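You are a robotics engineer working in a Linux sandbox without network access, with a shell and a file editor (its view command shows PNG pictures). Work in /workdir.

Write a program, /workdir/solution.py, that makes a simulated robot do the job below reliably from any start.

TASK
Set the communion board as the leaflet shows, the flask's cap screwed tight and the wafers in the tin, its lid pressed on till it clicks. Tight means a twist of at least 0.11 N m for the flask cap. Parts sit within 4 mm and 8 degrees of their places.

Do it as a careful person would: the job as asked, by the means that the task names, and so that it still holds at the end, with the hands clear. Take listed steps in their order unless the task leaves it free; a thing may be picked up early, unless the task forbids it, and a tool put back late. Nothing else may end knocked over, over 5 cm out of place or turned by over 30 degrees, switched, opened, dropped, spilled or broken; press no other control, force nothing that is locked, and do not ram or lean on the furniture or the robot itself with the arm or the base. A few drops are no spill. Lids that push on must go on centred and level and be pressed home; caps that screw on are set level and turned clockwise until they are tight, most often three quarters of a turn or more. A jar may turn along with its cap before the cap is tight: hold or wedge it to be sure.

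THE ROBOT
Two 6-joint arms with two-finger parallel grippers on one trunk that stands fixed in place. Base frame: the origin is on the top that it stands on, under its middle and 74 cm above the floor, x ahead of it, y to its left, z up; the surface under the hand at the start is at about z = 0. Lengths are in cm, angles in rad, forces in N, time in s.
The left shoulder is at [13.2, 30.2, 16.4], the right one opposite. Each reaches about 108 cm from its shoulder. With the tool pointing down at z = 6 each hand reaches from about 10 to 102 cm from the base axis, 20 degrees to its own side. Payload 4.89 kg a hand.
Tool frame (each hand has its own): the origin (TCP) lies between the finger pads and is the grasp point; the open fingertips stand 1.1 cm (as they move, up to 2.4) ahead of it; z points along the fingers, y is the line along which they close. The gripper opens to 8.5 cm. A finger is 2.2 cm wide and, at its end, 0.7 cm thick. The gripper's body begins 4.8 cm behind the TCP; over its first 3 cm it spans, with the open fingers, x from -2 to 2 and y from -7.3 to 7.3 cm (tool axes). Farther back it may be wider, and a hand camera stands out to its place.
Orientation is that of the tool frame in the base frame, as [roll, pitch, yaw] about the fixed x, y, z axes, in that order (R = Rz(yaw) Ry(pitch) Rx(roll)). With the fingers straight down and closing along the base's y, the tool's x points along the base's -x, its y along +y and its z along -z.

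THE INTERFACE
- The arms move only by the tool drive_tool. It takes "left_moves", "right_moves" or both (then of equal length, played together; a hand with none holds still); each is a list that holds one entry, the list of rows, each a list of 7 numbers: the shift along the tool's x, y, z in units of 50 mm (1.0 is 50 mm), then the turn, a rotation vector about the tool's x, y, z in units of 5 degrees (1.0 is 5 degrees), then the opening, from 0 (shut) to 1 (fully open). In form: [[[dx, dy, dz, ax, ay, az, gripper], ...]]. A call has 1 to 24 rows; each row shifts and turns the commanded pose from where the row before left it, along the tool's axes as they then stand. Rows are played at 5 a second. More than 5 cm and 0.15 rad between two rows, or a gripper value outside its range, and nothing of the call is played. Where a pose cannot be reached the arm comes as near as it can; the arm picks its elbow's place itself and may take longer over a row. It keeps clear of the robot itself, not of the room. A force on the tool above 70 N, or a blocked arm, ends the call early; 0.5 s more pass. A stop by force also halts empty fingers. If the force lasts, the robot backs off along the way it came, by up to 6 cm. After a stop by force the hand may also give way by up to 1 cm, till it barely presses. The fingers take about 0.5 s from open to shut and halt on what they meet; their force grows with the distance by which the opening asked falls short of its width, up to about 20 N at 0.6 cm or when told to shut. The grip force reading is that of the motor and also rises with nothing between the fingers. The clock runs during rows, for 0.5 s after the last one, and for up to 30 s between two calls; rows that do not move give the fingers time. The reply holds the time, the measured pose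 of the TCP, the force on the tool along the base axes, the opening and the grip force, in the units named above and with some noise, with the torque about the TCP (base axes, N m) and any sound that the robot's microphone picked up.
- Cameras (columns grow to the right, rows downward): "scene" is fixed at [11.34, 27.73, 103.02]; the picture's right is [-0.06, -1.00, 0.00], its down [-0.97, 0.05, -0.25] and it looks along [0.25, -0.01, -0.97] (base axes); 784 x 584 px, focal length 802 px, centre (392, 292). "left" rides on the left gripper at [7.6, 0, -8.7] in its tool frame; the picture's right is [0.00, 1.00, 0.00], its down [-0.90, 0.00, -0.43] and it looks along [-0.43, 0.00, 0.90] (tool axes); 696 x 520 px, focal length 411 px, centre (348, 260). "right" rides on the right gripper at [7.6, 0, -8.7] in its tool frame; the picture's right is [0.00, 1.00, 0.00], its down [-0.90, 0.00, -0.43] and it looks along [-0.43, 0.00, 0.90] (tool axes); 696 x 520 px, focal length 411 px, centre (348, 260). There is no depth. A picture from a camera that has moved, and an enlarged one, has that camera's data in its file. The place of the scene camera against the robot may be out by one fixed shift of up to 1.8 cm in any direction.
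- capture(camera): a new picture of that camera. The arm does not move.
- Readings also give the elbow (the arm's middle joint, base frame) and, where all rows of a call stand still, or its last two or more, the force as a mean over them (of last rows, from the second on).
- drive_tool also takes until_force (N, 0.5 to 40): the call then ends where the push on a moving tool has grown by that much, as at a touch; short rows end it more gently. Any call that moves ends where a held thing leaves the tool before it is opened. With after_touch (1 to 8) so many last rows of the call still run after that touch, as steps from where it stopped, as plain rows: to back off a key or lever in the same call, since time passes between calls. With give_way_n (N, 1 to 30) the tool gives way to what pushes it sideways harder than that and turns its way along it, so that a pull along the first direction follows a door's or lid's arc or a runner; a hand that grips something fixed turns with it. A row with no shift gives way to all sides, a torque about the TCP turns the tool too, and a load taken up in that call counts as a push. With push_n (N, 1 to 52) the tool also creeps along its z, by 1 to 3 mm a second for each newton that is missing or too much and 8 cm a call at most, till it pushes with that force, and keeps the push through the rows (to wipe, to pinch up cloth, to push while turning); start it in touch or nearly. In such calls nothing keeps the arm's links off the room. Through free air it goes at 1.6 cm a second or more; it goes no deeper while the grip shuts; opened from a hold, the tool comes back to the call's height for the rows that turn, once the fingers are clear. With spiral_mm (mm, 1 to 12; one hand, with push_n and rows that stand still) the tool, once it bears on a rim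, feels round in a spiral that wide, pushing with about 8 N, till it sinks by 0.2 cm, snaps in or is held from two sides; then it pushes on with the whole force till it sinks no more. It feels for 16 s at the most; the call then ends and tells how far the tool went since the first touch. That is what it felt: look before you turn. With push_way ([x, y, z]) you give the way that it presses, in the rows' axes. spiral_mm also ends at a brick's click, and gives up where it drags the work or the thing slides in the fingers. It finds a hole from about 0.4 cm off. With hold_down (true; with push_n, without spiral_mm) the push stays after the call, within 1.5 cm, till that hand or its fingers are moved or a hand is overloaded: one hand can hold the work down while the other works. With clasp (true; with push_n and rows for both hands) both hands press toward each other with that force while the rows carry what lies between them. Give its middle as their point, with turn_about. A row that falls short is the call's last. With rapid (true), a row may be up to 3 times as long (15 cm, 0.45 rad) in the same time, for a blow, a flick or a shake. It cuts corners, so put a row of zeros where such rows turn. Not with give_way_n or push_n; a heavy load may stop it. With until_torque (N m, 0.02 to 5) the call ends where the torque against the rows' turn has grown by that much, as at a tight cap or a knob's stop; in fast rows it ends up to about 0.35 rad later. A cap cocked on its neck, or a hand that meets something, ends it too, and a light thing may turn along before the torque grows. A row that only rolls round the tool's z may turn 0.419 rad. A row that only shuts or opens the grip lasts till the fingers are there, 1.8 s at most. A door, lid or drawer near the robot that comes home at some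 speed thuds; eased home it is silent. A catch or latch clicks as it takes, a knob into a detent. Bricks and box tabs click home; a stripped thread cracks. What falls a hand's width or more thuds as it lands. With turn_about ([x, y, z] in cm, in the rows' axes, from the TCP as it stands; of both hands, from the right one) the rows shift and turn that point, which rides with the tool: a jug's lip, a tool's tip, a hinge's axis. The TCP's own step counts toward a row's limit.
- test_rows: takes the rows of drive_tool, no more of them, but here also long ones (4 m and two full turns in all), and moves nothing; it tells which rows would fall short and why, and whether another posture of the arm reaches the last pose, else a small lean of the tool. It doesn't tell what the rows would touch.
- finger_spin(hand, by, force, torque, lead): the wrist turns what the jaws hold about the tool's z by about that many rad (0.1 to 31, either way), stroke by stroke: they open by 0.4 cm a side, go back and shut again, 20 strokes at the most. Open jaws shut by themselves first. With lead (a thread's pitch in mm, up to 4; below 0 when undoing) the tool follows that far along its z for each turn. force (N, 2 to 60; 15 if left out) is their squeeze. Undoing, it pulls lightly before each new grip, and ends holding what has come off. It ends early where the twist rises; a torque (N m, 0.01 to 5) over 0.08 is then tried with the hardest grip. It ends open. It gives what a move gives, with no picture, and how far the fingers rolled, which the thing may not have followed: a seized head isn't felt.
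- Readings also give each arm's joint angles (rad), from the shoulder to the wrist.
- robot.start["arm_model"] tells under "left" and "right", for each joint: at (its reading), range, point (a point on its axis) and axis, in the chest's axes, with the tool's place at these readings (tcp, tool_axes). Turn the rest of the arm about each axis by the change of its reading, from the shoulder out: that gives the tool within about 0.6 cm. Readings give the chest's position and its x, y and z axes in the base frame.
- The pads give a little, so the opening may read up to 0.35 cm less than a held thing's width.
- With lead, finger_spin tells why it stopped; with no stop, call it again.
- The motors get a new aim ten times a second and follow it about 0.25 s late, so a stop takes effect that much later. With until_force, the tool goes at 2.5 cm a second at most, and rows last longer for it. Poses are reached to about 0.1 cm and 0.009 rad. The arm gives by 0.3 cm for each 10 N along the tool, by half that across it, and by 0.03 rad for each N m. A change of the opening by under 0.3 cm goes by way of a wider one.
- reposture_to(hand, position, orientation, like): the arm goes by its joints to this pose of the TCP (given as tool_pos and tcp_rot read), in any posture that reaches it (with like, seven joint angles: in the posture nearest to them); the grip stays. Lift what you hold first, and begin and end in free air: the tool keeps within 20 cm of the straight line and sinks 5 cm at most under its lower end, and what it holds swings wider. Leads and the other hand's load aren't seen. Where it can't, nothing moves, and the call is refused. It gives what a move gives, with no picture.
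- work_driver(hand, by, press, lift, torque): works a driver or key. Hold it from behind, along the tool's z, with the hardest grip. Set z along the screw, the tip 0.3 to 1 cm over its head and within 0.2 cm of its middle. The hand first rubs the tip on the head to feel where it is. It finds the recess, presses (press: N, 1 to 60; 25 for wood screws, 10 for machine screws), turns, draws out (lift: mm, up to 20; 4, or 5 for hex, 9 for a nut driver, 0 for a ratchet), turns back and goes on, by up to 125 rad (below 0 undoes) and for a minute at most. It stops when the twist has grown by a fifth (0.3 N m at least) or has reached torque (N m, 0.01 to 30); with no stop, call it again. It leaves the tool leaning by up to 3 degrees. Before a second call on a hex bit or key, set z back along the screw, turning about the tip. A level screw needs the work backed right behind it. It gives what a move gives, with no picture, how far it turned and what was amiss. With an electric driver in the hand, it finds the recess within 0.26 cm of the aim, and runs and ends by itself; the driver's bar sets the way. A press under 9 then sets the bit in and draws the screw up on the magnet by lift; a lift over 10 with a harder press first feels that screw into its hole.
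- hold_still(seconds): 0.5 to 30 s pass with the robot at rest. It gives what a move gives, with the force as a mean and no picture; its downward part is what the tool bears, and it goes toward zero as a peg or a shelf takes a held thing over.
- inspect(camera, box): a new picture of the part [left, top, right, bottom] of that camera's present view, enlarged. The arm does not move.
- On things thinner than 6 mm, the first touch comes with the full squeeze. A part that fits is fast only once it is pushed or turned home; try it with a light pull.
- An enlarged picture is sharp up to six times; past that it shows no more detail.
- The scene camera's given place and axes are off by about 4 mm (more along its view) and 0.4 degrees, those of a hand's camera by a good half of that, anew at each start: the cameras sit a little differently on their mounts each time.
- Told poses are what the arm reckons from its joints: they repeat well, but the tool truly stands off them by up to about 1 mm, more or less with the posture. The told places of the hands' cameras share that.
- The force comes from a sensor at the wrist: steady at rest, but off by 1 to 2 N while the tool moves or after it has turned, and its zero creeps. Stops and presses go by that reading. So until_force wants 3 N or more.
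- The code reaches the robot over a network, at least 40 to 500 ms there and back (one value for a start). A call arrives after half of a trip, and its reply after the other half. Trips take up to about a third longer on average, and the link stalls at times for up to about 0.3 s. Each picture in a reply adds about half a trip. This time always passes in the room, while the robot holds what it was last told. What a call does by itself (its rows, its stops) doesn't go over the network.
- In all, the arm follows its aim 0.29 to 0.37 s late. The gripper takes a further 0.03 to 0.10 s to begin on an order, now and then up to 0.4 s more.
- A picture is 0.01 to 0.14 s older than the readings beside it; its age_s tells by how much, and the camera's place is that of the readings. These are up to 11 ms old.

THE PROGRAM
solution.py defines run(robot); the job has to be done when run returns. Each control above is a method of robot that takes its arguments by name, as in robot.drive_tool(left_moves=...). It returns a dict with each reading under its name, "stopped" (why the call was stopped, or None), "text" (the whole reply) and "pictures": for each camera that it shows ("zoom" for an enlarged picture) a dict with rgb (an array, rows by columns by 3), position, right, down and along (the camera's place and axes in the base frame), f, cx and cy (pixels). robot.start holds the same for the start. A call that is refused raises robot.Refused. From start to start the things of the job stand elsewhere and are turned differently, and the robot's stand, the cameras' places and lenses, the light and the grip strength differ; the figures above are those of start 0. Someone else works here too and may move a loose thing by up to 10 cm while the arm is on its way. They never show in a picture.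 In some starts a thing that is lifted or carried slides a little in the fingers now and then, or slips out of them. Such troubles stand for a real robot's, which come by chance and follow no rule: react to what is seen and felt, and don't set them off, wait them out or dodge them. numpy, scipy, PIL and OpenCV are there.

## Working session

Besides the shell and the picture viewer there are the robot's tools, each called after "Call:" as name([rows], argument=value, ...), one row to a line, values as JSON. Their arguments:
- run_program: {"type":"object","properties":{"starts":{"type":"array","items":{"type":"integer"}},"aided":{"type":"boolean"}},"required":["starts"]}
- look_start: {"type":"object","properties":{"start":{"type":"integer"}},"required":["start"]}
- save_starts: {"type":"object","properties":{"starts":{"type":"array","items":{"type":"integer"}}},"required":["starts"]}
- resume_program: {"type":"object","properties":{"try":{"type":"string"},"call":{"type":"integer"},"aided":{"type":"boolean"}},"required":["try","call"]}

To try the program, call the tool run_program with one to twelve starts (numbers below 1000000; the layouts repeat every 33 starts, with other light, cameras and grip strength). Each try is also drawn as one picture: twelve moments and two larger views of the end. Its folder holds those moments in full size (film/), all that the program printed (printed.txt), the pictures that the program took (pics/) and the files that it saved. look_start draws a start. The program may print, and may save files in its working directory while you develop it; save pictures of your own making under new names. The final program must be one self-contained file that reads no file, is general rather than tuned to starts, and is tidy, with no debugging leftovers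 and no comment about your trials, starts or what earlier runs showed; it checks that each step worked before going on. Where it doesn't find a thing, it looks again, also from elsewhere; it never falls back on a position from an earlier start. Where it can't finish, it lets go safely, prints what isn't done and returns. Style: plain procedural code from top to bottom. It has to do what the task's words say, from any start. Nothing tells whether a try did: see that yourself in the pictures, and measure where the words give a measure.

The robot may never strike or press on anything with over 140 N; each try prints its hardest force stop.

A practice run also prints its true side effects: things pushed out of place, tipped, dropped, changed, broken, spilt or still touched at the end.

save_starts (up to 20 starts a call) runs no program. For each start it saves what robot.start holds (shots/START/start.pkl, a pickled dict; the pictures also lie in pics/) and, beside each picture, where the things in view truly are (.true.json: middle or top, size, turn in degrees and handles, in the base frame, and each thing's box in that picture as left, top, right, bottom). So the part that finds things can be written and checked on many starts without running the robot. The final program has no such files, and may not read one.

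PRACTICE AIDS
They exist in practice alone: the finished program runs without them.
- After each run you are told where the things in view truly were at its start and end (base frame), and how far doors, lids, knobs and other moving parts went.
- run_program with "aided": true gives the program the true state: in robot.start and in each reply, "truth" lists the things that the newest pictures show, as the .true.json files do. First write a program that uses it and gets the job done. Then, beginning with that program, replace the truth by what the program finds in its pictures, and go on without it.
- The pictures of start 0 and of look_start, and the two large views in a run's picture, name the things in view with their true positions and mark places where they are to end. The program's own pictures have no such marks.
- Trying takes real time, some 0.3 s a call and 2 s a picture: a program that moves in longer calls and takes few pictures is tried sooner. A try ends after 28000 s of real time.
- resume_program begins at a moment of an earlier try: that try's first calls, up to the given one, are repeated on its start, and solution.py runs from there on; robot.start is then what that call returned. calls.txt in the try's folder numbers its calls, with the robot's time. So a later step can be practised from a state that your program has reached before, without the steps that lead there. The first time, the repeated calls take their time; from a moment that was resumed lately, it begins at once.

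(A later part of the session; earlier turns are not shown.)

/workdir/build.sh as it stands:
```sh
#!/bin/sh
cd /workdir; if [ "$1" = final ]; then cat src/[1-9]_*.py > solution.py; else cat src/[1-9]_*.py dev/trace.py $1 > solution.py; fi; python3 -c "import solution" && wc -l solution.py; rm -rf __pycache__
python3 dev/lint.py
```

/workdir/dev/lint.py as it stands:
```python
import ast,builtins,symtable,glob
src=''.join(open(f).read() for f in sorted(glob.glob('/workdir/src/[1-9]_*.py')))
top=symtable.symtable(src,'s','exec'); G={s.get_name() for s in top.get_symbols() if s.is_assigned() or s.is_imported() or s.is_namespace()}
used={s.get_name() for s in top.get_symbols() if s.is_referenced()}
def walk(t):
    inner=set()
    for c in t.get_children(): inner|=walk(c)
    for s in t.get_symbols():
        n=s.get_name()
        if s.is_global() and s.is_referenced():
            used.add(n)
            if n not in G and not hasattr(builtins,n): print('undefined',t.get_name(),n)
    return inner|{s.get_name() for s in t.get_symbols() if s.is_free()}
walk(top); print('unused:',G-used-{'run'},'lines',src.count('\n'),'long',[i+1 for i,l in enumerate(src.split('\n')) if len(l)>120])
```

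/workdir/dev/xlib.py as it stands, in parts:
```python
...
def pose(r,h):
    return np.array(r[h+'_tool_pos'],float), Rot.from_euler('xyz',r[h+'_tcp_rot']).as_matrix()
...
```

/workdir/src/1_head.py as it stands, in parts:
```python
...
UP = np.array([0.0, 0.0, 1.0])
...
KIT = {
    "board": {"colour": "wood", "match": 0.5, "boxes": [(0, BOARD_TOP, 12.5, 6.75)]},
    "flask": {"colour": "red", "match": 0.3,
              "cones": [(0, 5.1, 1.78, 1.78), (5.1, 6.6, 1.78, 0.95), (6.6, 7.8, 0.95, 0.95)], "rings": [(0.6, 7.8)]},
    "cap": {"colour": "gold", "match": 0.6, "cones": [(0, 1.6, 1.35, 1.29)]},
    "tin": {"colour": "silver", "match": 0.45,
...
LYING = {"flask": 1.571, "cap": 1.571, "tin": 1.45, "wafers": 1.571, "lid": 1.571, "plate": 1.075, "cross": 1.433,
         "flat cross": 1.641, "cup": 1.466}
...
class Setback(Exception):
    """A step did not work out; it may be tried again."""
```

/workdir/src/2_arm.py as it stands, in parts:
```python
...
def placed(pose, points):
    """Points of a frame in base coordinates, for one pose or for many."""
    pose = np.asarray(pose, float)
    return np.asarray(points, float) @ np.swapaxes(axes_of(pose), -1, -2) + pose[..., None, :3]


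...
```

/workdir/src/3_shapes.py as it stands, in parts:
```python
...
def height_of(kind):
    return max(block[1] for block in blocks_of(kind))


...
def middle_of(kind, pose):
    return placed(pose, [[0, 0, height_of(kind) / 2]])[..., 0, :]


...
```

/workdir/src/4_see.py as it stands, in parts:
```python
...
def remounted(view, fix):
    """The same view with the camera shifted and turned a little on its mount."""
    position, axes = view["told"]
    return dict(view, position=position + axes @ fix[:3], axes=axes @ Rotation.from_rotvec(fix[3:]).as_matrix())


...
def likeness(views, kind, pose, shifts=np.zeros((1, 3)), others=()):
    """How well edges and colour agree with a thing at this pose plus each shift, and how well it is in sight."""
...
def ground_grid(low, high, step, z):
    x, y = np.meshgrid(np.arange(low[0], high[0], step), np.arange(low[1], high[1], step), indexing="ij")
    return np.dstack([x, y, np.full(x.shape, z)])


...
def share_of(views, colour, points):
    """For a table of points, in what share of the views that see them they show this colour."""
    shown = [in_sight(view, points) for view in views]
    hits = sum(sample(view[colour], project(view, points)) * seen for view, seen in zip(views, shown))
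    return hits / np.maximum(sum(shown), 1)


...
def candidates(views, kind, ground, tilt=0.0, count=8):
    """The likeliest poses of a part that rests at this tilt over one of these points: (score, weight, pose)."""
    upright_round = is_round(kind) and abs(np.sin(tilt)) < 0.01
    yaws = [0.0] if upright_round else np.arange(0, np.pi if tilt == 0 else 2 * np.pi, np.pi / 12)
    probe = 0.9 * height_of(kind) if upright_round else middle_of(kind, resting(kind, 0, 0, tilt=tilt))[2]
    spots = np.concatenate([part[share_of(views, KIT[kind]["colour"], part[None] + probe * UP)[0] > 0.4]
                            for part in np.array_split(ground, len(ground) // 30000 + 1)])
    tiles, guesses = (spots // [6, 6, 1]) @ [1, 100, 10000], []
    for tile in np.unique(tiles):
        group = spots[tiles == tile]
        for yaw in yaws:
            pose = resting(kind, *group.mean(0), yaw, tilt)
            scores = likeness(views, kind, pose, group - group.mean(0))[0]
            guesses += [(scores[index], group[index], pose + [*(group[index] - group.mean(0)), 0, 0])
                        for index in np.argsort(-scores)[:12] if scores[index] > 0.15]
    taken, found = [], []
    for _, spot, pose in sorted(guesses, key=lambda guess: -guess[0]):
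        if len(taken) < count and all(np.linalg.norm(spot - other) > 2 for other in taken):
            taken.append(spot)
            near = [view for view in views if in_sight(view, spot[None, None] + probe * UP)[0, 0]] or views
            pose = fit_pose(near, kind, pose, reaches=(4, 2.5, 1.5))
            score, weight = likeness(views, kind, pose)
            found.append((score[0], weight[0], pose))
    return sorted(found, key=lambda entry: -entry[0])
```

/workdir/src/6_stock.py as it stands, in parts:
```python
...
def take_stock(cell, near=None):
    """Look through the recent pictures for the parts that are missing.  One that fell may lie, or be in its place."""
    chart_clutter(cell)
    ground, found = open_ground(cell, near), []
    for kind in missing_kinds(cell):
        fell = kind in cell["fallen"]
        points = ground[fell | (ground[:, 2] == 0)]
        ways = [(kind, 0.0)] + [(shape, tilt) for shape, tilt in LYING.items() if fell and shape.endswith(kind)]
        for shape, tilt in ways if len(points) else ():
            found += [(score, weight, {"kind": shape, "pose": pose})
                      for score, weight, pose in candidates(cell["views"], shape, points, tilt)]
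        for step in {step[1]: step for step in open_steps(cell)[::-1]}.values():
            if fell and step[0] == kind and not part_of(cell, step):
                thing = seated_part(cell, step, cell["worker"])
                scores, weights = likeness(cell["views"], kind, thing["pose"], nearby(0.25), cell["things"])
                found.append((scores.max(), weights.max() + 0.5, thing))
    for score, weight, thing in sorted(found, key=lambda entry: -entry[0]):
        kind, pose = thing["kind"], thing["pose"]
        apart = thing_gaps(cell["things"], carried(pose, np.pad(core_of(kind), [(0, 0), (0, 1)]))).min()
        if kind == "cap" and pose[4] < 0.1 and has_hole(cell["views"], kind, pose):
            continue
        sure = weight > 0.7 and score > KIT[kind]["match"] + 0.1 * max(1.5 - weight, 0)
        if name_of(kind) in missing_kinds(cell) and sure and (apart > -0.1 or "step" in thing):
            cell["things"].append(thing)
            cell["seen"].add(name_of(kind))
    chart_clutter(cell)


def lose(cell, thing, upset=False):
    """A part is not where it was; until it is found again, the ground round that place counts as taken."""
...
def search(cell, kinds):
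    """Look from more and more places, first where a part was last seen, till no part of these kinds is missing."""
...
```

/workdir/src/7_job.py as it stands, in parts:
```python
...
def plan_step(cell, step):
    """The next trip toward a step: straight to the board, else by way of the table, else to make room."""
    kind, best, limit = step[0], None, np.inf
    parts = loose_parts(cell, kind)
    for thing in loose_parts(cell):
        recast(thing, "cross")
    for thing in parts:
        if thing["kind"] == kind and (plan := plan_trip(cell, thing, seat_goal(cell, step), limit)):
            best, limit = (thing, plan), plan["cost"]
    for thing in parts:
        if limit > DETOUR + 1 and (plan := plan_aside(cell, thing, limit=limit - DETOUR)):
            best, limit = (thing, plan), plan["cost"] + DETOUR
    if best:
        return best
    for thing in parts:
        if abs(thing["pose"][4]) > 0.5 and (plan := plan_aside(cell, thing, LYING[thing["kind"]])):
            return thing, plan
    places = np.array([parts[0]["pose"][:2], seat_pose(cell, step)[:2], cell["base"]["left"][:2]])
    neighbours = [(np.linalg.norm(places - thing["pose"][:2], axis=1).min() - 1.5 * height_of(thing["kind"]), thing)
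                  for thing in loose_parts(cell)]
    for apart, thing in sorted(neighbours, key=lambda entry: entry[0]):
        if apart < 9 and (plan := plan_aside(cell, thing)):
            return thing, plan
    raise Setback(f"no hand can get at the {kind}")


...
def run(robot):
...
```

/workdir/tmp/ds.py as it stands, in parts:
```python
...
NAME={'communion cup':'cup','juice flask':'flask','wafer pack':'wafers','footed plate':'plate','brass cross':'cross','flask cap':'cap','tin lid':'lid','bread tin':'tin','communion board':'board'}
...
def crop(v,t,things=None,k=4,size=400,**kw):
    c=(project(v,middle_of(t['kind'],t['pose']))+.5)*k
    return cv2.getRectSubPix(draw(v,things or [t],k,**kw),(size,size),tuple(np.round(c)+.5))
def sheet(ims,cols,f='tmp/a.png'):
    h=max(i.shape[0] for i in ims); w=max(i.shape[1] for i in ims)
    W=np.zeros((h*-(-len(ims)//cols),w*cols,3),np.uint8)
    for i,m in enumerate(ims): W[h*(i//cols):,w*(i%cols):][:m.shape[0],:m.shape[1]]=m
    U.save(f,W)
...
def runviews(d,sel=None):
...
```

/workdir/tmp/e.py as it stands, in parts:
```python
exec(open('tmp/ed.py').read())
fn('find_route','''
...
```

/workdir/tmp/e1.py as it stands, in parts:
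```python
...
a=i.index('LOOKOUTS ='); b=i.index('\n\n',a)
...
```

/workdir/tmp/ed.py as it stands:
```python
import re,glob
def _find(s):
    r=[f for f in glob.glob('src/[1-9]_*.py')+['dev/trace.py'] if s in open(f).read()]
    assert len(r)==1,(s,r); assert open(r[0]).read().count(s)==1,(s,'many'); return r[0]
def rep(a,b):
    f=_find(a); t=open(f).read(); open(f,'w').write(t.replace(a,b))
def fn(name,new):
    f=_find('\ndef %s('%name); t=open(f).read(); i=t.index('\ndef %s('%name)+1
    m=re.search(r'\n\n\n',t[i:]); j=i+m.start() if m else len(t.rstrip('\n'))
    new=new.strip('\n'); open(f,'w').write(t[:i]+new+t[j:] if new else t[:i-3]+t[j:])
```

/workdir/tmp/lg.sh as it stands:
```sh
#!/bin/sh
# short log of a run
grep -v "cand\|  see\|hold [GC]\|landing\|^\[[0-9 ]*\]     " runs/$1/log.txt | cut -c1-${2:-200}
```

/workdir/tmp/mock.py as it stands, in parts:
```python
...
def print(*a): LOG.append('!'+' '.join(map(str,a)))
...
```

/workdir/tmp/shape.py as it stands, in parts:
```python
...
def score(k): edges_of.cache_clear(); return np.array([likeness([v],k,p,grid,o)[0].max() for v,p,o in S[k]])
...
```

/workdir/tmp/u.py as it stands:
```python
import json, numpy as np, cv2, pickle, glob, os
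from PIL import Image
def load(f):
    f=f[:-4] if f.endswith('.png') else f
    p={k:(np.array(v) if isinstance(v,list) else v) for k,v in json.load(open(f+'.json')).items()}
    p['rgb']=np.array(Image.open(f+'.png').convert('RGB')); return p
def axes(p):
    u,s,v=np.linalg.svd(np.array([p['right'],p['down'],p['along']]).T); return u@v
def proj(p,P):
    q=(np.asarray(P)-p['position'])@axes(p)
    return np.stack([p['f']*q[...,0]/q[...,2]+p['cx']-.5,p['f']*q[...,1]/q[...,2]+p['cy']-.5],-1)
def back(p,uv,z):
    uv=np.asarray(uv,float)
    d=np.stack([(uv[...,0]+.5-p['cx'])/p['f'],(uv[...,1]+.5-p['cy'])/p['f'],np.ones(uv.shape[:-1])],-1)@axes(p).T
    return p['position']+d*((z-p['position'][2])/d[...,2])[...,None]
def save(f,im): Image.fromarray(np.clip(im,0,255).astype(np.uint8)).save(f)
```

View /workdir/tmp/a.png

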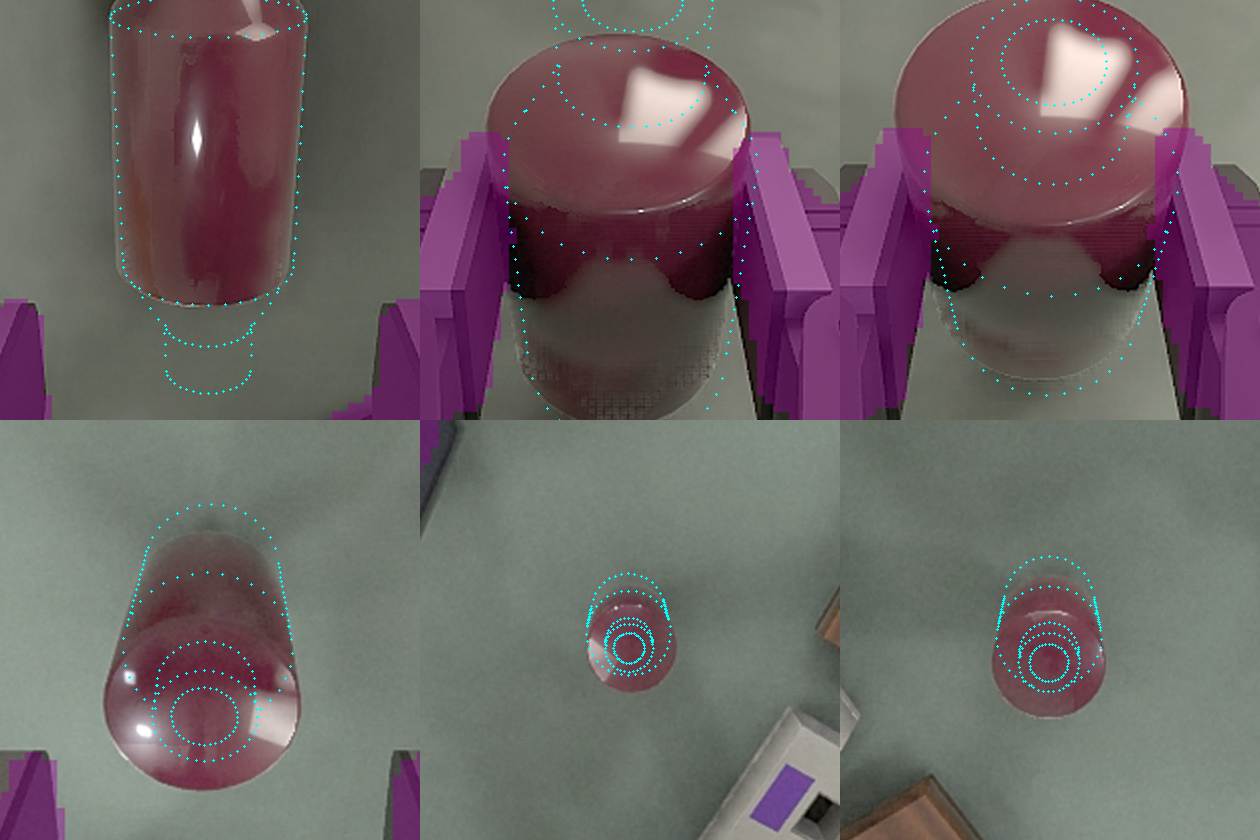

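```bash
cd /workdir && python3 - <<'E'
exec(open('tmp/ds.py').read())
V=runviews('runs/031_start23',lambda p:p['call']<=42)
m=V[-1]['cell']['mount']['right']; V=[remounted(v,m) for v in V]
g=ground_grid((16,29),(28,41),0.25,0).reshape(-1,3)
C=candidates(V,'flask',g,1.571)
print(C[:3])
ims=[]
for v in V:
    r=[likeness([v],'flask',c[2]) for c in C[:2]]
    print(v['call'],[(round(a[0],2),round(b[0],2)) for a,b in r])
    if max(b[0] for a,b in r)>.5: ims+=[crop(v,dict(kind='flask',pose=c[2]),k=3,size=330) for c in C[:2]]
sheet(ims[:16],4)
E
```

```text
[(np.float64(0.445622844778487), np.float64(8.335651774660692), array([23.119, 34.174,  1.781,  2.281,  1.571])), (np.float64(0.43444425144654536), np.float64(7.535249539577613), array([19.7  , 38.039,  1.781,  5.433,  1.571])), (np.float64(0.19785175472306318), np.float64(7.638555503048481), array([20.422, 36.267,  1.781,  6.023,  1.571]))]
5 [(np.float64(0.0), np.float64(0.0)), (np.float64(0.0), np.float64(0.0))]
8 [(np.float64(0.45), np.float64(0.47)), (np.float64(0.46), np.float64(0.42))]
11 [(np.float64(0.3), np.float64(0.14)), (np.float64(0.28), np.float64(0.37))]
15 [(np.float64(0.39), np.float64(0.85)), (np.float64(0.4), np.float64(0.76))]
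18 [(np.float64(0.36), np.float64(1.11)), (np.float64(0.38), np.float64(1.0))]
21 [(np.float64(0.39), np.float64(0.83)), (np.float64(0.43), np.float64(0.74))]
24 [(np.float64(0.45), np.float64(0.75)), (np.float64(0.47), np.float64(0.66))]
27 [(np.float64(0.52), np.float64(1.5)), (np.float64(0.52), np.float64(1.2))]
31 [(np.float64(0.55), np.float64(0.61)), (np.float64(0.35), np.float64(0.5))]
35 [(np.float64(0.0), np.float64(0.0)), (np.float64(0.0), np.float64(0.0))]
39 [(np.float64(0.38), np.float64(0.98)), (np.float64(0.37), np.float64(0.88))]
42 [(np.float64(0.36), np.float64(1.11)), (np.float64(0.36), np.float64(1.0))]
```

View /workdir/tmp/a.png

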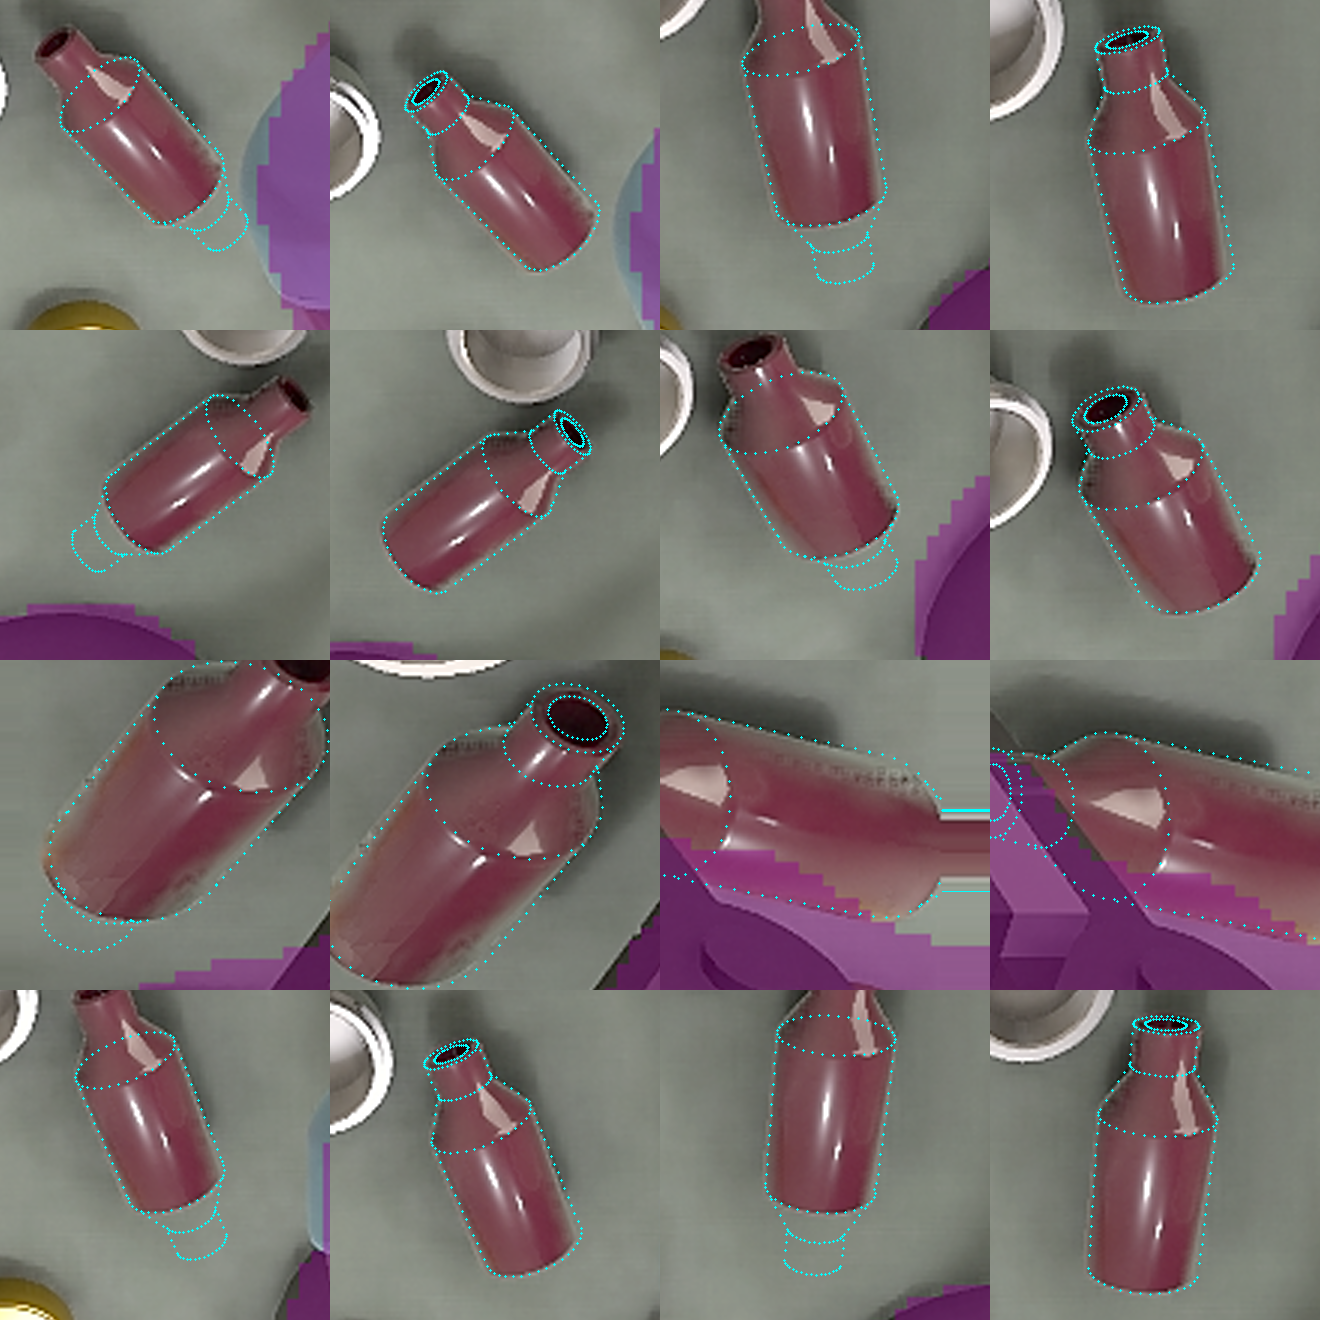

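```bash
cd /workdir && grep -H "stock.*1\.\(47\|07\|08\|45\|43\|57\|64\)\]" runs/0[23]*/log.txt | cut -c1-150; cat > tmp/ly.py <<'E'
exec(open('tmp/ds.py').read())
import re,subprocess
for line in subprocess.run(r'grep -H "stock.*1\.\(47\|07\|08\|45\|43\|57\|64\)\]" runs/0[23]*/log.txt',shell=True,capture_output=True,text=True).stdout.splitlines():
    d=line.split('/log')[0]; call=int(re.search(r':\[(\d+)',line)[1]); n=int(re.search(r'(\d+) views',line)[1]); m=re.search(r'views ([a-z ]+)\[([^\]]*)\]',line); kind=m[1]; pose=np.array(m[2].split(),float)
    V=runviews(d,lambda p:call-45<p['call']<=call and not p['cell']['load'])[-n:]
    V=[remounted(v,V[-1]['cell']['mount'].get(v['camera'],np.zeros(6))) for v in V]
    c=middle_of(kind,pose); g=ground_grid(c[:2]-6,c[:2]+6,0.25,2.4*(c[2]>3.4)).reshape(-1,3)
    print(d,call,kind,[(x['centre'],x['tilt']) for x in V[-1]['truth'] or [] if x['tilt']>30 and x['name'] in NAME])
    for s,w,p in candidates(V,kind,g,LYING[kind])[:3]:
        axis=placed(p,np.linspace(0.1,0.9,9)[:,None]*height_of(kind)*UP)
        print('   %.2f %.1f'%(s,w),middle_of(kind,p),p[3].round(2),share_of(V,'table',axis[None])[0].round(1))
E
python3 tmp/ly.py
```

```text
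runs/025_start3/log.txt:[247 428] stock 3.2s 3 views cross[46.77 18.02  2.76  4.97  1.64] missing []
runs/028_start8/log.txt:[338 600] stock 5.5s 3 views plate[30.42 32.43  1.41  4.71  1.08] missing []
runs/029_start17/log.txt:[354 666] stock 6.1s 2 views cup[ 48.04 -11.56   1.19   0.47   1.47] missing []
runs/029_start17/log.txt:[409 773] stock 3.5s 2 views cup[ 47.85 -10.98   1.19   0.6    1.47] missing []
runs/029_start19/log.txt:[389 604] stock 4.0s 2 views cup[47.83 16.51  1.19  4.96  1.47] missing []
runs/031_start23/log.txt:[42 81] stock 19.8s 12 views flask[23.12 34.17  1.78  2.28  1.57] missing []
runs/031_start23/log.txt:[167 361] stock 10.1s 10 views flask[ 8.41 72.89  1.78  1.59  1.57] missing []
runs/025_start3 247 cross [([48.1, 12.8, 1.9], 82)]
   0.62 5.5 [48.032 12.785  1.911] 5.0 [0. 0. 0. 0. 0. 0. 0. 0. 0.]
   0.21 5.0 [48.621 10.704  1.911] 1.84 [1. 0. 0. 0. 0. 0. 0. 0. 0.]
   0.20 5.5 [47.356 15.134  1.911] 1.85 [0. 0. 0. 0. 0. 0. 0. 1. 1.]
runs/028_start8 338 plate [([30.5, 31.0, 2.2], 62)]
   0.57 4.7 [30.42  30.977  2.194] 4.72 [0. 0. 0. 0. 0. 0. 0. 0. 0.]
runs/029_start17 354 cup [([49.2, -10.1, 1.4], 84)]
   0.60 1.6 [ 49.716 -10.72    1.392] 0.46 [0. 0. 0. 0. 0. 0. 0. 0. 0.]
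   0.43 1.3 [55.616 -6.612  1.392] 4.31 [0. 0. 0. 0. 0. 0. 0. 0. 0.]
   0.35 1.3 [ 54.14  -10.243   1.392] 4.44 [0. 0. 0. 0. 0. 0. 0. 0. 0.]
runs/029_start17 409 cup [([49.2, -10.1, 1.4], 84)]
   0.59 1.9 [49.406 -9.912  1.393] 0.6 [0. 0. 0. 0. 0. 0. 0. 0. 0.]
   0.41 1.4 [54.792 -5.938  1.392] 4.72 [0. 0. 0. 0. 0. 0. 0. 0. 0.]
   0.36 1.3 [54.464 -9.704  1.392] 1.54 [0. 0. 0. 0. 0. 0. 0. 0. 0.]
runs/029_start19 389 cup [([48.2, 14.6, 1.4], 84)]
   0.56 2.0 [48.299 14.678  1.392] 4.96 [0. 0. 0. 0. 0. 0. 0. 0. 0.]
   0.40 2.1 [54.108 18.652  1.392] 4.7 [0. 0. 0. 0. 0. 0. 0. 0. 0.]
   0.26 1.8 [54.155 15.376  1.392] 6.11 [0. 0. 0. 0. 0. 0. 0. 0. 0.]
runs/031_start23 42 flask [([22.3, 35.1, 1.8], 90)]
   0.45 8.4 [20.613 37.157  1.78 ] 2.28 [0.  0.  0.  0.  0.  0.  0.  0.  0.6]
   0.43 7.5 [22.249 35.093  1.781] 5.43 [0. 0. 0. 0. 0. 0. 0. 0. 0.]
   0.21 7.6 [24.123 35.376  1.781] 6.0 [0.  0.  0.  0.  0.  0.9 1.  0.1 0. ]
runs/031_start23 167 flask [([16.1, -1.6, 3.9], 180)]
   0.28 1.3 [ 7.745 76.853  1.78 ] 1.79 [0. 0. 0. 0. 0. 0. 0. 0. 0.]
   0.24 1.4 [ 8.684 75.354  1.78 ] 1.35 [0. 0. 0. 0. 0. 0. 0. 0. 0.]
   0.23 1.5 [ 8.425 73.411  1.78 ] 1.6 [0. 0. 0. 0. 0. 0. 0. 0. 0.]
```

```bash
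cd /workdir && python3 - <<'E'
exec(open('tmp/ed.py').read())
rep('''            score, weight = likeness(views, kind, pose)
            found.append((score[0], weight[0], pose))''','''            score, weight = likeness(views, kind, pose)
            spine = placed(pose, np.outer(np.linspace(0.05, 0.95, 10) * height_of(kind), UP))
            hollow = 0.5 * share_of(views, "table", spine[None]).max() if tilt else 0.0
            found.append((score[0] * (1 - hollow), weight[0], pose))''')
rep('''    """The likeliest poses of a part that rests at this tilt over one of these points: (score, weight, pose)."""''',
'''    """The likeliest poses of a part that rests at this tilt over one of these points: (score, weight, pose).

    A lying part scores less if the table shows where its axis should be, as when it is taken end for end.
    """''')
rep('''        sure = weight > 0.7 and score > KIT[kind]["match"] + 0.1 * max(1.5 - weight, 0)
''','''        needed = KIT[kind]["match"] if abs(pose[4]) < 0.1 else KIT[kind].get("lying match", 0.46)
        sure = weight > 0.7 and score > needed + 0.1 * max(1.5 - weight, 0)
''')
rep('''"flask": {"colour": "red", "match": 0.3,''','''"flask": {"colour": "red", "match": 0.3, "lying match": 0.33,''')
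rep('''    raise Setback(f"no hand can get at the {kind}")''','''    lose(cell, parts[0])
    raise Setback(f"no hand can get at the {kind}")''')
E
./build.sh
```

```text
1769 solution.py
unused: set() lines 1711 long []
```

Call:
run_program(starts=[23,28,29,30,31,32], aided=true)

```text
start 23: the program ran to its end; ended at 717 s after 437 calls; force stops 0; side effects: none; picture: runs/032_start23/film.png
truly, at the start (base frame, cm): communion board middle [30.2, 15.0, 1.2], turned -87.0 degrees; communion cup middle [41.6, 24.4, 1.9], turned 172.0 degrees; communion cup middle [42.8, -0.5, 1.9], turned -80.0 degrees; communion cup middle [7.3, 19.8, 1.9], turned -171.0 degrees; communion cup middle [43.5, 5.8, 1.9], turned 108.0 degrees; bread tin middle [29.0, 33.6, 1.5], turned -38.0 degrees; wafer pack middle [47.0, 12.6, 1.7], turned -143.0 degrees; brass cross middle [41.6, 18.8, 5.3], turned -41.0 degrees; flask cap middle [42.6, 32.6, 0.8], turned 92.0 degrees; ink cartridge middle [41.5, -7.2, 5.0], turned -90.0 degrees; ink cartridge middle [41.5, -12.8, 5.0], turned -90.0 degrees; cartridge block middle [41.5, -10.0, 1.4], turned -90.0 degrees; filling stand middle [29.0, -9.0, 1.9], turned -90.0 degrees; bible stand leaflet middle [45.3, 81.0, 13.3], turned -90.0 degrees; communion leaflet middle [61.9, 25.5, 13.3], turned -90.0 degrees; marker tip middle [39.0, -22.0, 2.8], turned 90.0 degrees
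truly, at the end (base frame, cm): communion board middle [30.3, 15.1, 1.2], turned -87.0 degrees; communion cup middle [25.7, 23.2, 2.7], turned 173.0 degrees; communion cup middle [26.3, 12.0, 2.7], turned -76.0 degrees; communion cup middle [26.5, 6.5, 2.7], turned -167.0 degrees; communion cup middle [26.1, 17.6, 2.7], turned 111.0 degrees; juice flask middle [32.9, 24.4, 4.7], turned -43.0 degrees; bread tin middle [33.7, 6.5, 2.3], turned -52.0 degrees; footed plate middle [33.4, 13.7, 2.5], turned -94.0 degrees; brass cross middle [33.1, 19.4, 6.1], turned 93.0 degrees; flask cap middle [32.9, 24.4, 8.2], turned -8.0 degrees; tin lid middle [33.8, 6.5, 4.2], turned 179.0 degrees
The board is set.

start 28: the program ran to its end; ended at 749 s after 488 calls; force stops 0; side effects: none; picture: runs/032_start28/film.png
truly, at the start (base frame, cm): communion board middle [24.7, 8.2, 1.2], turned 176.0 degrees; communion cup middle [46.8, 51.7, 1.9], turned -27.0 degrees; communion cup middle [26.1, 26.7, 1.9], turned 104.0 degrees; communion cup middle [42.5, 7.3, 1.9], turned 18.0 degrees; communion cup middle [35.6, 20.9, 1.9], turned 34.0 degrees; juice flask middle [34.1, 27.2, 3.9], turned -60.0 degrees; bread tin middle [18.7, 23.7, 1.5], turned -51.0 degrees; wafer pack middle [41.2, 34.5, 1.7], turned 177.0 degrees; footed plate middle [36.5, 42.4, 1.7], turned -66.0 degrees; brass cross middle [45.1, 17.2, 5.3], turned 16.0 degrees; flask cap middle [35.5, 54.1, 0.8], turned -110.0 degrees; ink cartridge middle [41.5, -7.2, 5.0], turned -90.0 degrees; ink cartridge middle [41.5, -12.8, 5.0], turned -90.0 degrees; cartridge block middle [41.5, -10.0, 1.4], turned -90.0 degrees; marker leaflet middle [61.9, -18.0, 13.3], turned -90.0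 degrees; communion leaflet middle [61.9, 25.5, 13.3], turned -90.0 degrees
truly, at the end (base frame, cm): communion board middle [24.7, 8.2, 1.2], turned 176.0 degrees; communion cup middle [16.5, 13.0, 2.7], turned -142.0 degrees; communion cup middle [22.1, 12.6, 2.7], turned 70.0 degrees; communion cup middle [27.7, 12.2, 2.7], turned 15.0 degrees; communion cup middle [33.3, 11.8, 2.7], turned 44.0 degrees; juice flask middle [33.7, 4.6, 4.7], turned 90.0 degrees; footed plate middle [22.9, 5.3, 2.5], turned -131.0 degrees; brass cross middle [28.7, 4.9, 6.1], turned -4.0 degrees; flask cap middle [33.7, 4.6, 8.2], turned 109.0 degrees; tin lid middle [15.7, 5.8, 4.1], turned -120.0 degrees
Setback: the lid is not where it was.
Setback: the cup slipped out of the fingers.
Setback: the cup slipped out of the fingers.
The board is set.

start 29: the program ran to its end; ended at 684 s after 438 calls; force stops 0; side effects: none; picture: runs/032_start29/film.png
truly, at the start (base frame, cm): communion board middle [22.3, 11.3, 1.2], turned -84.0 degrees; communion cup middle [18.4, 42.7, 1.9], turned -48.0 degrees; communion cup middle [34.1, 18.9, 1.9], turned 152.0 degrees; communion cup middle [41.9, -6.0, 1.9], turned -170.0 degrees; communion cup middle [41.7, 21.5, 1.9], turned 132.0 degrees; juice flask middle [43.4, 0.5, 3.9], turned 77.0 degrees; wafer pack middle [24.7, 35.0, 1.7], turned 96.0 degrees; footed plate middle [38.9, 47.8, 1.7], turned 68.0 degrees; brass cross middle [28.9, 28.8, 5.3], turned 157.0 degrees; flask cap middle [35.9, 26.3, 0.8], turned -134.0 degrees; tin lid middle [38.4, 34.7, 0.9], turned 131.0 degrees; communion leaflet middle [56.9, 20.5, 13.3], turned -90.0 degrees; ink cartridge middle [36.5, -12.2,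 5.0], turned -90.0 degrees; ink cartridge middle [36.5, -17.8, 5.0], turned -90.0 degrees; cartridge block middle [36.5, -15.0, 1.4], turned -90.0 degrees; marker leaflet middle [56.9, -23.0, 13.3], turned -90.0 degrees
truly, at the end (base frame, cm): communion board middle [22.1, 11.1, 1.2], turned -83.0 degrees; communion cup middle [18.9, 2.2, 2.7], turned 49.0 degrees; communion cup middle [16.9, 18.9, 2.7], turned 84.0 degrees; communion cup middle [18.2, 7.9, 2.7], turned -116.0 degrees; communion cup middle [17.6, 13.4, 2.7], turned 17.0 degrees; juice flask middle [24.1, 20.5, 4.7], turned 119.0 degrees; bread tin middle [26.2, 2.6, 2.3], turned -10.0 degrees; footed plate middle [25.2, 9.9, 2.5], turned 29.0 degrees; brass cross middle [24.6, 15.6, 6.1], turned -83.0 degrees; flask cap middle [24.1, 20.5, 8.2], turned 158.0 degrees; tin lid middle [26.2, 2.6, 4.1], turned 78.0 degrees
Setback: the flask did not show in place.
The board is set.

start 30: the program ran to its end; ended at 675 s after 432 calls; force stops 0; side effects: none; picture: runs/032_start30/film.png
truly, at the start (base frame, cm): communion board middle [23.4, 12.2, 1.2], turned -178.0 degrees; communion cup middle [48.0, 15.6, 1.9], turned -173.0 degrees; communion cup middle [48.7, -5.7, 1.9], turned -179.0 degrees; communion cup middle [41.9, 4.2, 1.9], turned -62.0 degrees; communion cup middle [45.3, 23.6, 1.9], turned 123.0 degrees; juice flask middle [35.6, 27.5, 3.9], turned 29.0 degrees; bread tin middle [44.6, 40.0, 1.5], turned 152.0 degrees; wafer pack middle [31.8, 39.1, 1.7], turned 41.0 degrees; footed plate middle [15.7, 25.8, 1.7], turned -11.0 degrees; brass cross middle [28.7, 50.5, 5.3], turned -177.0 degrees; flask cap middle [47.6, 29.4, 0.8], turned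 -92.0 degrees; tin lid middle [22.4, 36.7, 0.9], turned 50.0 degrees; ink cartridge middle [41.5, -7.2, 5.0], turned -90.0 degrees; ink cartridge middle [41.5, -12.8, 5.0], turned -90.0 degrees; cartridge block middle [41.5, -10.0, 1.4], turned -90.0 degrees; filling stand middle [29.0, -9.0, 1.9], turned -90.0 degrees
truly, at the end (base frame, cm): communion board middle [23.5, 12.5, 1.2], turned -178.0 degrees; communion cup middle [20.5, 16.6, 2.7], turned 159.0 degrees; communion cup middle [14.9, 16.4, 2.7], turned 19.0 degrees; communion cup middle [26.1, 16.7, 2.7], turned -59.0 degrees; communion cup middle [31.8, 16.9, 2.7], turned 172.0 degrees; juice flask middle [32.8, 9.7, 4.7], turned -92.0 degrees; footed plate middle [22.0, 9.4, 2.5], turned 35.0 degrees; brass cross middle [27.8, 9.6, 6.1], turned -178.0 degrees; flask cap middle [32.8, 9.7, 8.2], turned 30.0 degrees; tin lid middle [14.9, 9.2, 4.1], turned 110.0 degrees
The board is set.

start 31: the program ran to its end; ended at 1365 s after 800 calls; force stops 0; side effects: none; picture: runs/032_start31/film.png
truly, at the start (base frame, cm): communion board middle [18.7, 19.9, 1.2], turned -8.0 degrees; communion cup middle [39.2, 4.5, 1.9], turned -111.0 degrees; communion cup middle [40.7, 14.7, 1.9], turned -68.0 degrees; communion cup middle [28.8, 7.8, 1.9], turned -67.0 degrees; communion cup middle [27.2, -0.4, 1.9], turned -67.0 degrees; juice flask middle [38.6, 21.0, 3.9], turned -90.0 degrees; bread tin middle [25.1, 35.0, 1.5], turned 106.0 degrees; wafer pack middle [38.0, 26.8, 1.7], turned 71.0 degrees; footed plate middle [37.4, 35.8, 1.7], turned 13.0 degrees; brass cross middle [31.1, 45.9, 5.3], turned -138.0 degrees; flask cap middle [45.3, 7.4, 0.8], turned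 -83.0 degrees; tin lid middle [40.1, 46.0, 0.9], turned 126.0 degrees; bible stand leaflet middle [45.4, 76.0, 13.3], turned -90.0 degrees; ink cartridge middle [41.5, -12.2, 5.0], turned -90.0 degrees; oak plinth middle [21.5, 64.0, 2.2], turned -90.0 degrees; ink cartridge middle [41.5, -17.8, 5.0], turned -90.0 degrees
truly, at the end (base frame, cm): communion board middle [18.6, 19.6, 1.2], turned -8.0 degrees; communion cup middle [26.3, 14.3, 2.7], turned -55.0 degrees; communion cup middle [15.3, 15.9, 2.7], turned 88.0 degrees; communion cup middle [9.7, 16.7, 2.7], turned -106.0 degrees; communion cup middle [20.9, 15.0, 2.7], turned -60.0 degrees; juice flask middle [10.0, 23.9, 4.7], turned 47.0 degrees; bread tin middle [27.8, 21.4, 2.3], turned 100.0 degrees; footed plate middle [20.6, 22.4, 2.5], turned -147.0 degrees; brass cross middle [14.9, 23.2, 6.1], turned 171.0 degrees; flask cap middle [10.0, 23.9, 8.2], turned 89.0 degrees; tin lid middle [27.8, 21.4, 4.1], turned -47.0 degrees
Setback: no hand can get at the lid.
Setback: no hand can get at the lid.
Setback: the fingers met something on the way down to the lid.
Setback: the lid slipped out of the fingers.
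Setback: there is no way to set the lid down.
Setback: no hand can get at the lid.
Setback: the cup did not go into place.
Setback: the cup is not where it was.
Setback: the cup does not sit properly in the fingers.
The board is set.

start 32: the program ran to its end; ended at 756 s after 455 calls; force stops 0; side effects: none; picture: runs/032_start32/film.png
truly, at the start (base frame, cm): communion board middle [31.7, 13.3, 1.2], turned -95.0 degrees; communion cup middle [33.1, 46.1, 1.9], turned -92.0 degrees; communion cup middle [45.9, 19.4, 1.9], turned -80.0 degrees; communion cup middle [46.7, 5.6, 1.9], turned 110.0 degrees; juice flask middle [34.4, 30.5, 3.9], turned -127.0 degrees; bread tin middle [43.1, 34.2, 1.5], turned 150.0 degrees; wafer pack middle [22.7, 47.3, 1.7], turned 100.0 degrees; footed plate middle [44.3, 45.4, 1.7], turned -149.0 degrees; brass cross middle [35.0, 40.2, 5.3], turned 48.0 degrees; flask cap middle [25.9, 32.0, 0.8], turned 99.0 degrees; tin lid middle [20.3, 39.9, 0.9], turned 151.0 degrees; ink cartridge middle [41.5, -7.2, 5.0], turned -90.0 degrees; ink cartridge middle [41.5, -12.8, 5.0], turned -90.0 degrees; cartridge block middle [41.5, -10.0, 1.4], turned -90.0 degrees; bible stand leaflet middle [45.4, 81.0, 13.3], turned -90.0 degrees; notched side middle [24.1, 88.0, 7.6], turned -90.0 degrees
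truly, at the end (base frame, cm): communion board middle [31.7, 13.3, 1.2], turned -95.0 degrees; communion cup middle [28.2, 22.0, 2.7], turned -112.0 degrees; communion cup middle [26.8, 5.3, 2.7], turned 102.0 degrees; communion cup middle [27.2, 11.0, 2.7], turned 158.0 degrees; communion cup middle [27.7, 16.4, 2.7], turned 164.0 degrees; juice flask middle [35.5, 22.3, 4.7], turned -87.0 degrees; bread tin middle [33.9, 4.4, 2.3], turned 56.0 degrees; footed plate middle [34.5, 11.5, 2.5], turned -144.0 degrees; brass cross middle [35.1, 17.3, 6.1], turned 85.0 degrees; flask cap middle [35.5, 22.3, 8.2], turned -37.0 degrees; tin lid middle [33.9, 4.4, 4.1], turned -172.0 degrees
Setback: the plate slipped out of the fingers.
The board is set.
```

```bash
cd /workdir && tmp/lg.sh 032_start31 190 | grep -v "test_rows\|== do_step" | sed -n '4,80p'; echo; grep -B14 -A5 "did not show" runs/032_start29/log.txt | cut -c1-170
```

```text
[37 56] == g left
[51 96] calib left [-0.08 -0.14  0.36] [-0.21  0.06  0.07] [18.78 20.   -0.03  6.14 -0.  ]
[51 96] plan 0.3s flask[38.76 21.    0.   -0.08 -0.  ] right cost 6.3 pick [38.76 21.    4.71  1.49  0.  ] park 2.88 
[81 152] plan 0.1s cap[45.44  7.46 -0.   -0.02 -0.  ] right cost 6.5 pick [45.44  7.46  2.69  1.03  0.  ] park 2.88 
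[158 293] twist True
[158 293] plan 0.2s tin[25.3  34.99 -0.   -0.02  0.  ] right cost 4.2 pick [25.3  34.99  3.4   0.51  0.  ] park 2.88 
[180 321]   hold B tin [-0.1  0.   0.   0.   0. ] 0.58 gap 5.04
[191 338] plan 0.2s wafers[38.13 26.81  0.   -0.   -0.  ] right cost 6.0 pick [37.69 26.7   4.79  3.4   0.26] park 2.88 
[212 374] plan 3.1s cross[31.27 45.91 -0.    0.75 -0.  ] right cost 6.7 pick [31.07 45.72  8.17  3.9   0.52] park 2.88 ASIDE
[234 411] plan 8.5s plate[37.54 35.86  0.    0.03 -0.  ] right cost 10.1 pick [37.28 35.7   3.64  3.69  0.52] park 2.88 ASIDE
[258 454] plan 7.1s cup[28.96  7.82  0.   -0.    0.  ] right cost 3.7 pick [28.96  7.82  4.6   1.31  0.  ] park 2.88 ASIDE
[280 492] plan 5.1s cup[40.83 14.76  0.    0.03 -0.  ] right cost 4.6 pick [40.62 14.7   4.57  3.43  0.26] park 2.88 ASIDE
[304 540] !! SETBACK no hand can get at the lid
[310 554] stock 0.2s 2 views lid[40.3  46.03 -0.    0.    0.  ] missing []
[310 554] !! SETBACK no hand can get at the lid
[317 570] stock 0.9s 2 views lid[40.29 46.03 -0.   -0.01 -0.  ] missing []
[317 570] plan 2.5s lid[40.29 46.03 -0.   -0.01 -0.  ] left cost 37.9 pick [40.27 46.13  3.26  1.82  0.79] park 0.00 ASIDE
[329 596] !! SETBACK the fingers met something on the way down to the lid
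[343 617] stock 1.2s 2 views lid[40.31 46.02 -0.    0.    0.  ] missing []
[343 617] plan 2.7s lid[40.31 46.02 -0.    0.    0.  ] left cost 42.6 pick [40.28 46.12  3.26  1.83  0.79] park 0.00 ASIDE
[364 653] !! SETBACK the lid slipped out of the fingers
[379 677] stock 1.2s 2 views lid[40.43 46.24 -0.    0.02 -0.  ] missing []
[379 677] plan 2.4s lid[40.43 46.24 -0.    0.02 -0.  ] left cost 48.7 pick [40.4  46.34  3.26  1.85  0.79] park 0.00 ASIDE
[396 708] !! SETBACK there is no way to set the lid down
[413 733] stock 1.2s 2 views lid[40.62 46.25 -0.   -0.01  0.  ] missing []
[413 733] plan 2.5s lid[40.62 46.25 -0.   -0.01  0.  ] left cost 58.5 pick [40.6  46.35  3.26  1.82  0.79] park 0.00 ASIDE
[442 781] !! SETBACK no hand can get at the lid
[453 805] stock 1.1s 2 views lid[40.1  30.   -0.    0.02  0.  ] missing []
[453 805] plan 0.8s lid[40.1  30.   -0.    0.02  0.  ] right cost 8.6 pick [39.53 29.83  2.62  3.43  0.52] park 2.88 ASIDE
[479 844] plan 0.1s lid[42.01 20.    0.    3.14  0.  ] right cost 10.3 pick [42.01 20.    2.34  3.14  0.  ] park 2.88 
[510 892] plan 0.2s plate[18.    3.98  0.    1.57  0.  ] right cost 4.2 pick [18.11  4.09  3.7   7.07  0.26] park 2.88 
[533 925] plan 0.1s cross[28.09 34.04  0.    3.53  0.  ] right cost 3.0 pick [28.09 34.04  8.25  3.53  0.  ] park 2.88 
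[557 966] plan 0.5s cup[35.98  9.98  0.   -0.39  0.  ] right cost 2.6 pick [35.98  9.98  4.6   2.75  0.  ] park 2.88 
[581 1002] plan 0.8s cup[30.03  6.03  0.    0.39  0.  ] right cost 4.8 pick [30.23  6.11  4.57  3.54 -0.26] park 2.88 
[605 1037] plan 0.3s cup[39.32  4.51  0.   -0.02  0.  ] right cost 4.5 pick [39.22  4.7   4.57  2.07  0.26] park 2.88 
[633 1076]   hold B cup [ 0.27 -0.05  0.36  0.   -0.12] 0.71 gap 3.08
[656 1121]   hold B cup [0.09 0.   0.12 0.   0.  ] 0.65 gap 3.08
[670 1153]   hold B cup [0.06 0.   0.08 0.   0.  ] 0.58 gap 3.08
[682 1183]   hold B cup [0.03 0.   0.04 0.   0.  ] 0.63 gap 3.08
[682 1183] !! SETBACK the cup did not go into place
[700 1209] plan 0.4s cup[16.02 -0.01  0.    1.17  0.  ] right cost 4.9 pick [16.11  0.19  4.57  1.17  0.26] park 2.88 
[704 1214] !! SETBACK the cup is not where it was
[707 1219] stock 0.3s 2 views missing ['cup']
[711 1227] stock 4.0s 3 views cup[15.76 -1.01  1.19  1.28  1.47] missing []
[711 1227] plan 0.1s cup[27.4  -0.45  0.   -0.01  0.  ] right cost 1.8 pick [27.4  -0.45  4.6   2.34  0.  ] park 2.88 
[734 1262] plan 0.6s cup[15.76 -1.01  1.19  1.28  1.47] right cost 5.3 pick [17.17  3.66  2.74  1.28  0.79] park 2.88 ASIDE
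[751 1289] !! SETBACK the cup does not sit properly in the fingers
[773 1319] stock 2.7s 2 views cup[26.23  4.13 -0.   -0.01 -0.  ] missing []
[773 1319] plan 0.1s cup[26.23  4.13 -0.   -0.01 -0.  ] right cost 1.6 pick [26.23  4.13  4.6   1.04  0.  ] park 2.88 
[793 1350] == check_board

[65 109]   hold G flask [0.05 0.1  0.   0.   0.  ] 0.42 gap 3.52
[70 116]   hold C flask [ 0.   -0.05 -0.05  0.    0.  ] 0.47 gap 3.52
[70 116]   see board [-0.01 -0.06 -0.03  0.  ] 0.39/0.5 NO
[79 130]   hold C flask [-0.2   0.05  0.    0.    0.  ] 0.49 gap 3.52
[79 130]   see board [-0.02 -0.04  0.02 -0.  ] 0.67/0.3 
[82 134]   landing [24.34 20.77  5.59  1.15  0.  ]
[83 134]     l {'until_force': 4} [24.3, 20.79, 6.71] F [1.3, 0.2, -0.7] Tz 0.0 g 3.52 touch  
[87 140]   hold B flask [-0.25  0.   -0.    0.    0.  ] 0.36 gap 3.52
[92 143]   hold C flask [ 0.05  0.   -0.3   0.    0.  ] 0.47 gap 3.52
[92 143]   see board [0.01 0.01 0.01 0.  ] 0.65/0.3 
[95 146]   landing [24.42 20.97  5.44  1.15  0.  ]
[96 146]     l {'until_force': 4} [24.4, 20.91, 6.57] F [0.6, -1.5, -1.1] Tz -0.01 g 3.52 touch  
[97 149]     l {'push_n': 5, 'spiral_mm': 3, 'push_way': [0.0019999986666669337, -0.00040734558424889995, 0.9999979170352847]} [23.95, 20.72, 5.47] F [-0.4, 1.4, 5.6] Tz 
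[100 172]   see flask [-0.4  -0.15  0.   -0.  ] 0.53/1.5 
[100 172] !! SETBACK the flask did not show in place
[103 178]   see board [-0.21 -0.13 -0.03  0.01] 0.81/1.6 
[103 178]   see flask [-0.07 -0.    0.   -0.01] 0.58/1.4 
[103 178] == do_step ('cap', (-9.2, 3.0), 7.4, 8.6)
[103 178] plan 0.1s cap[35.81 26.29  0.   -0.02  0.  ] left cost 1.3 pick [35.81 26.29  2.69  5.22  0.  ] park 0.00 
[106 182]   see cap [-0.05 -0.12 -0.   -0.  ] 0.79/2.2 
```

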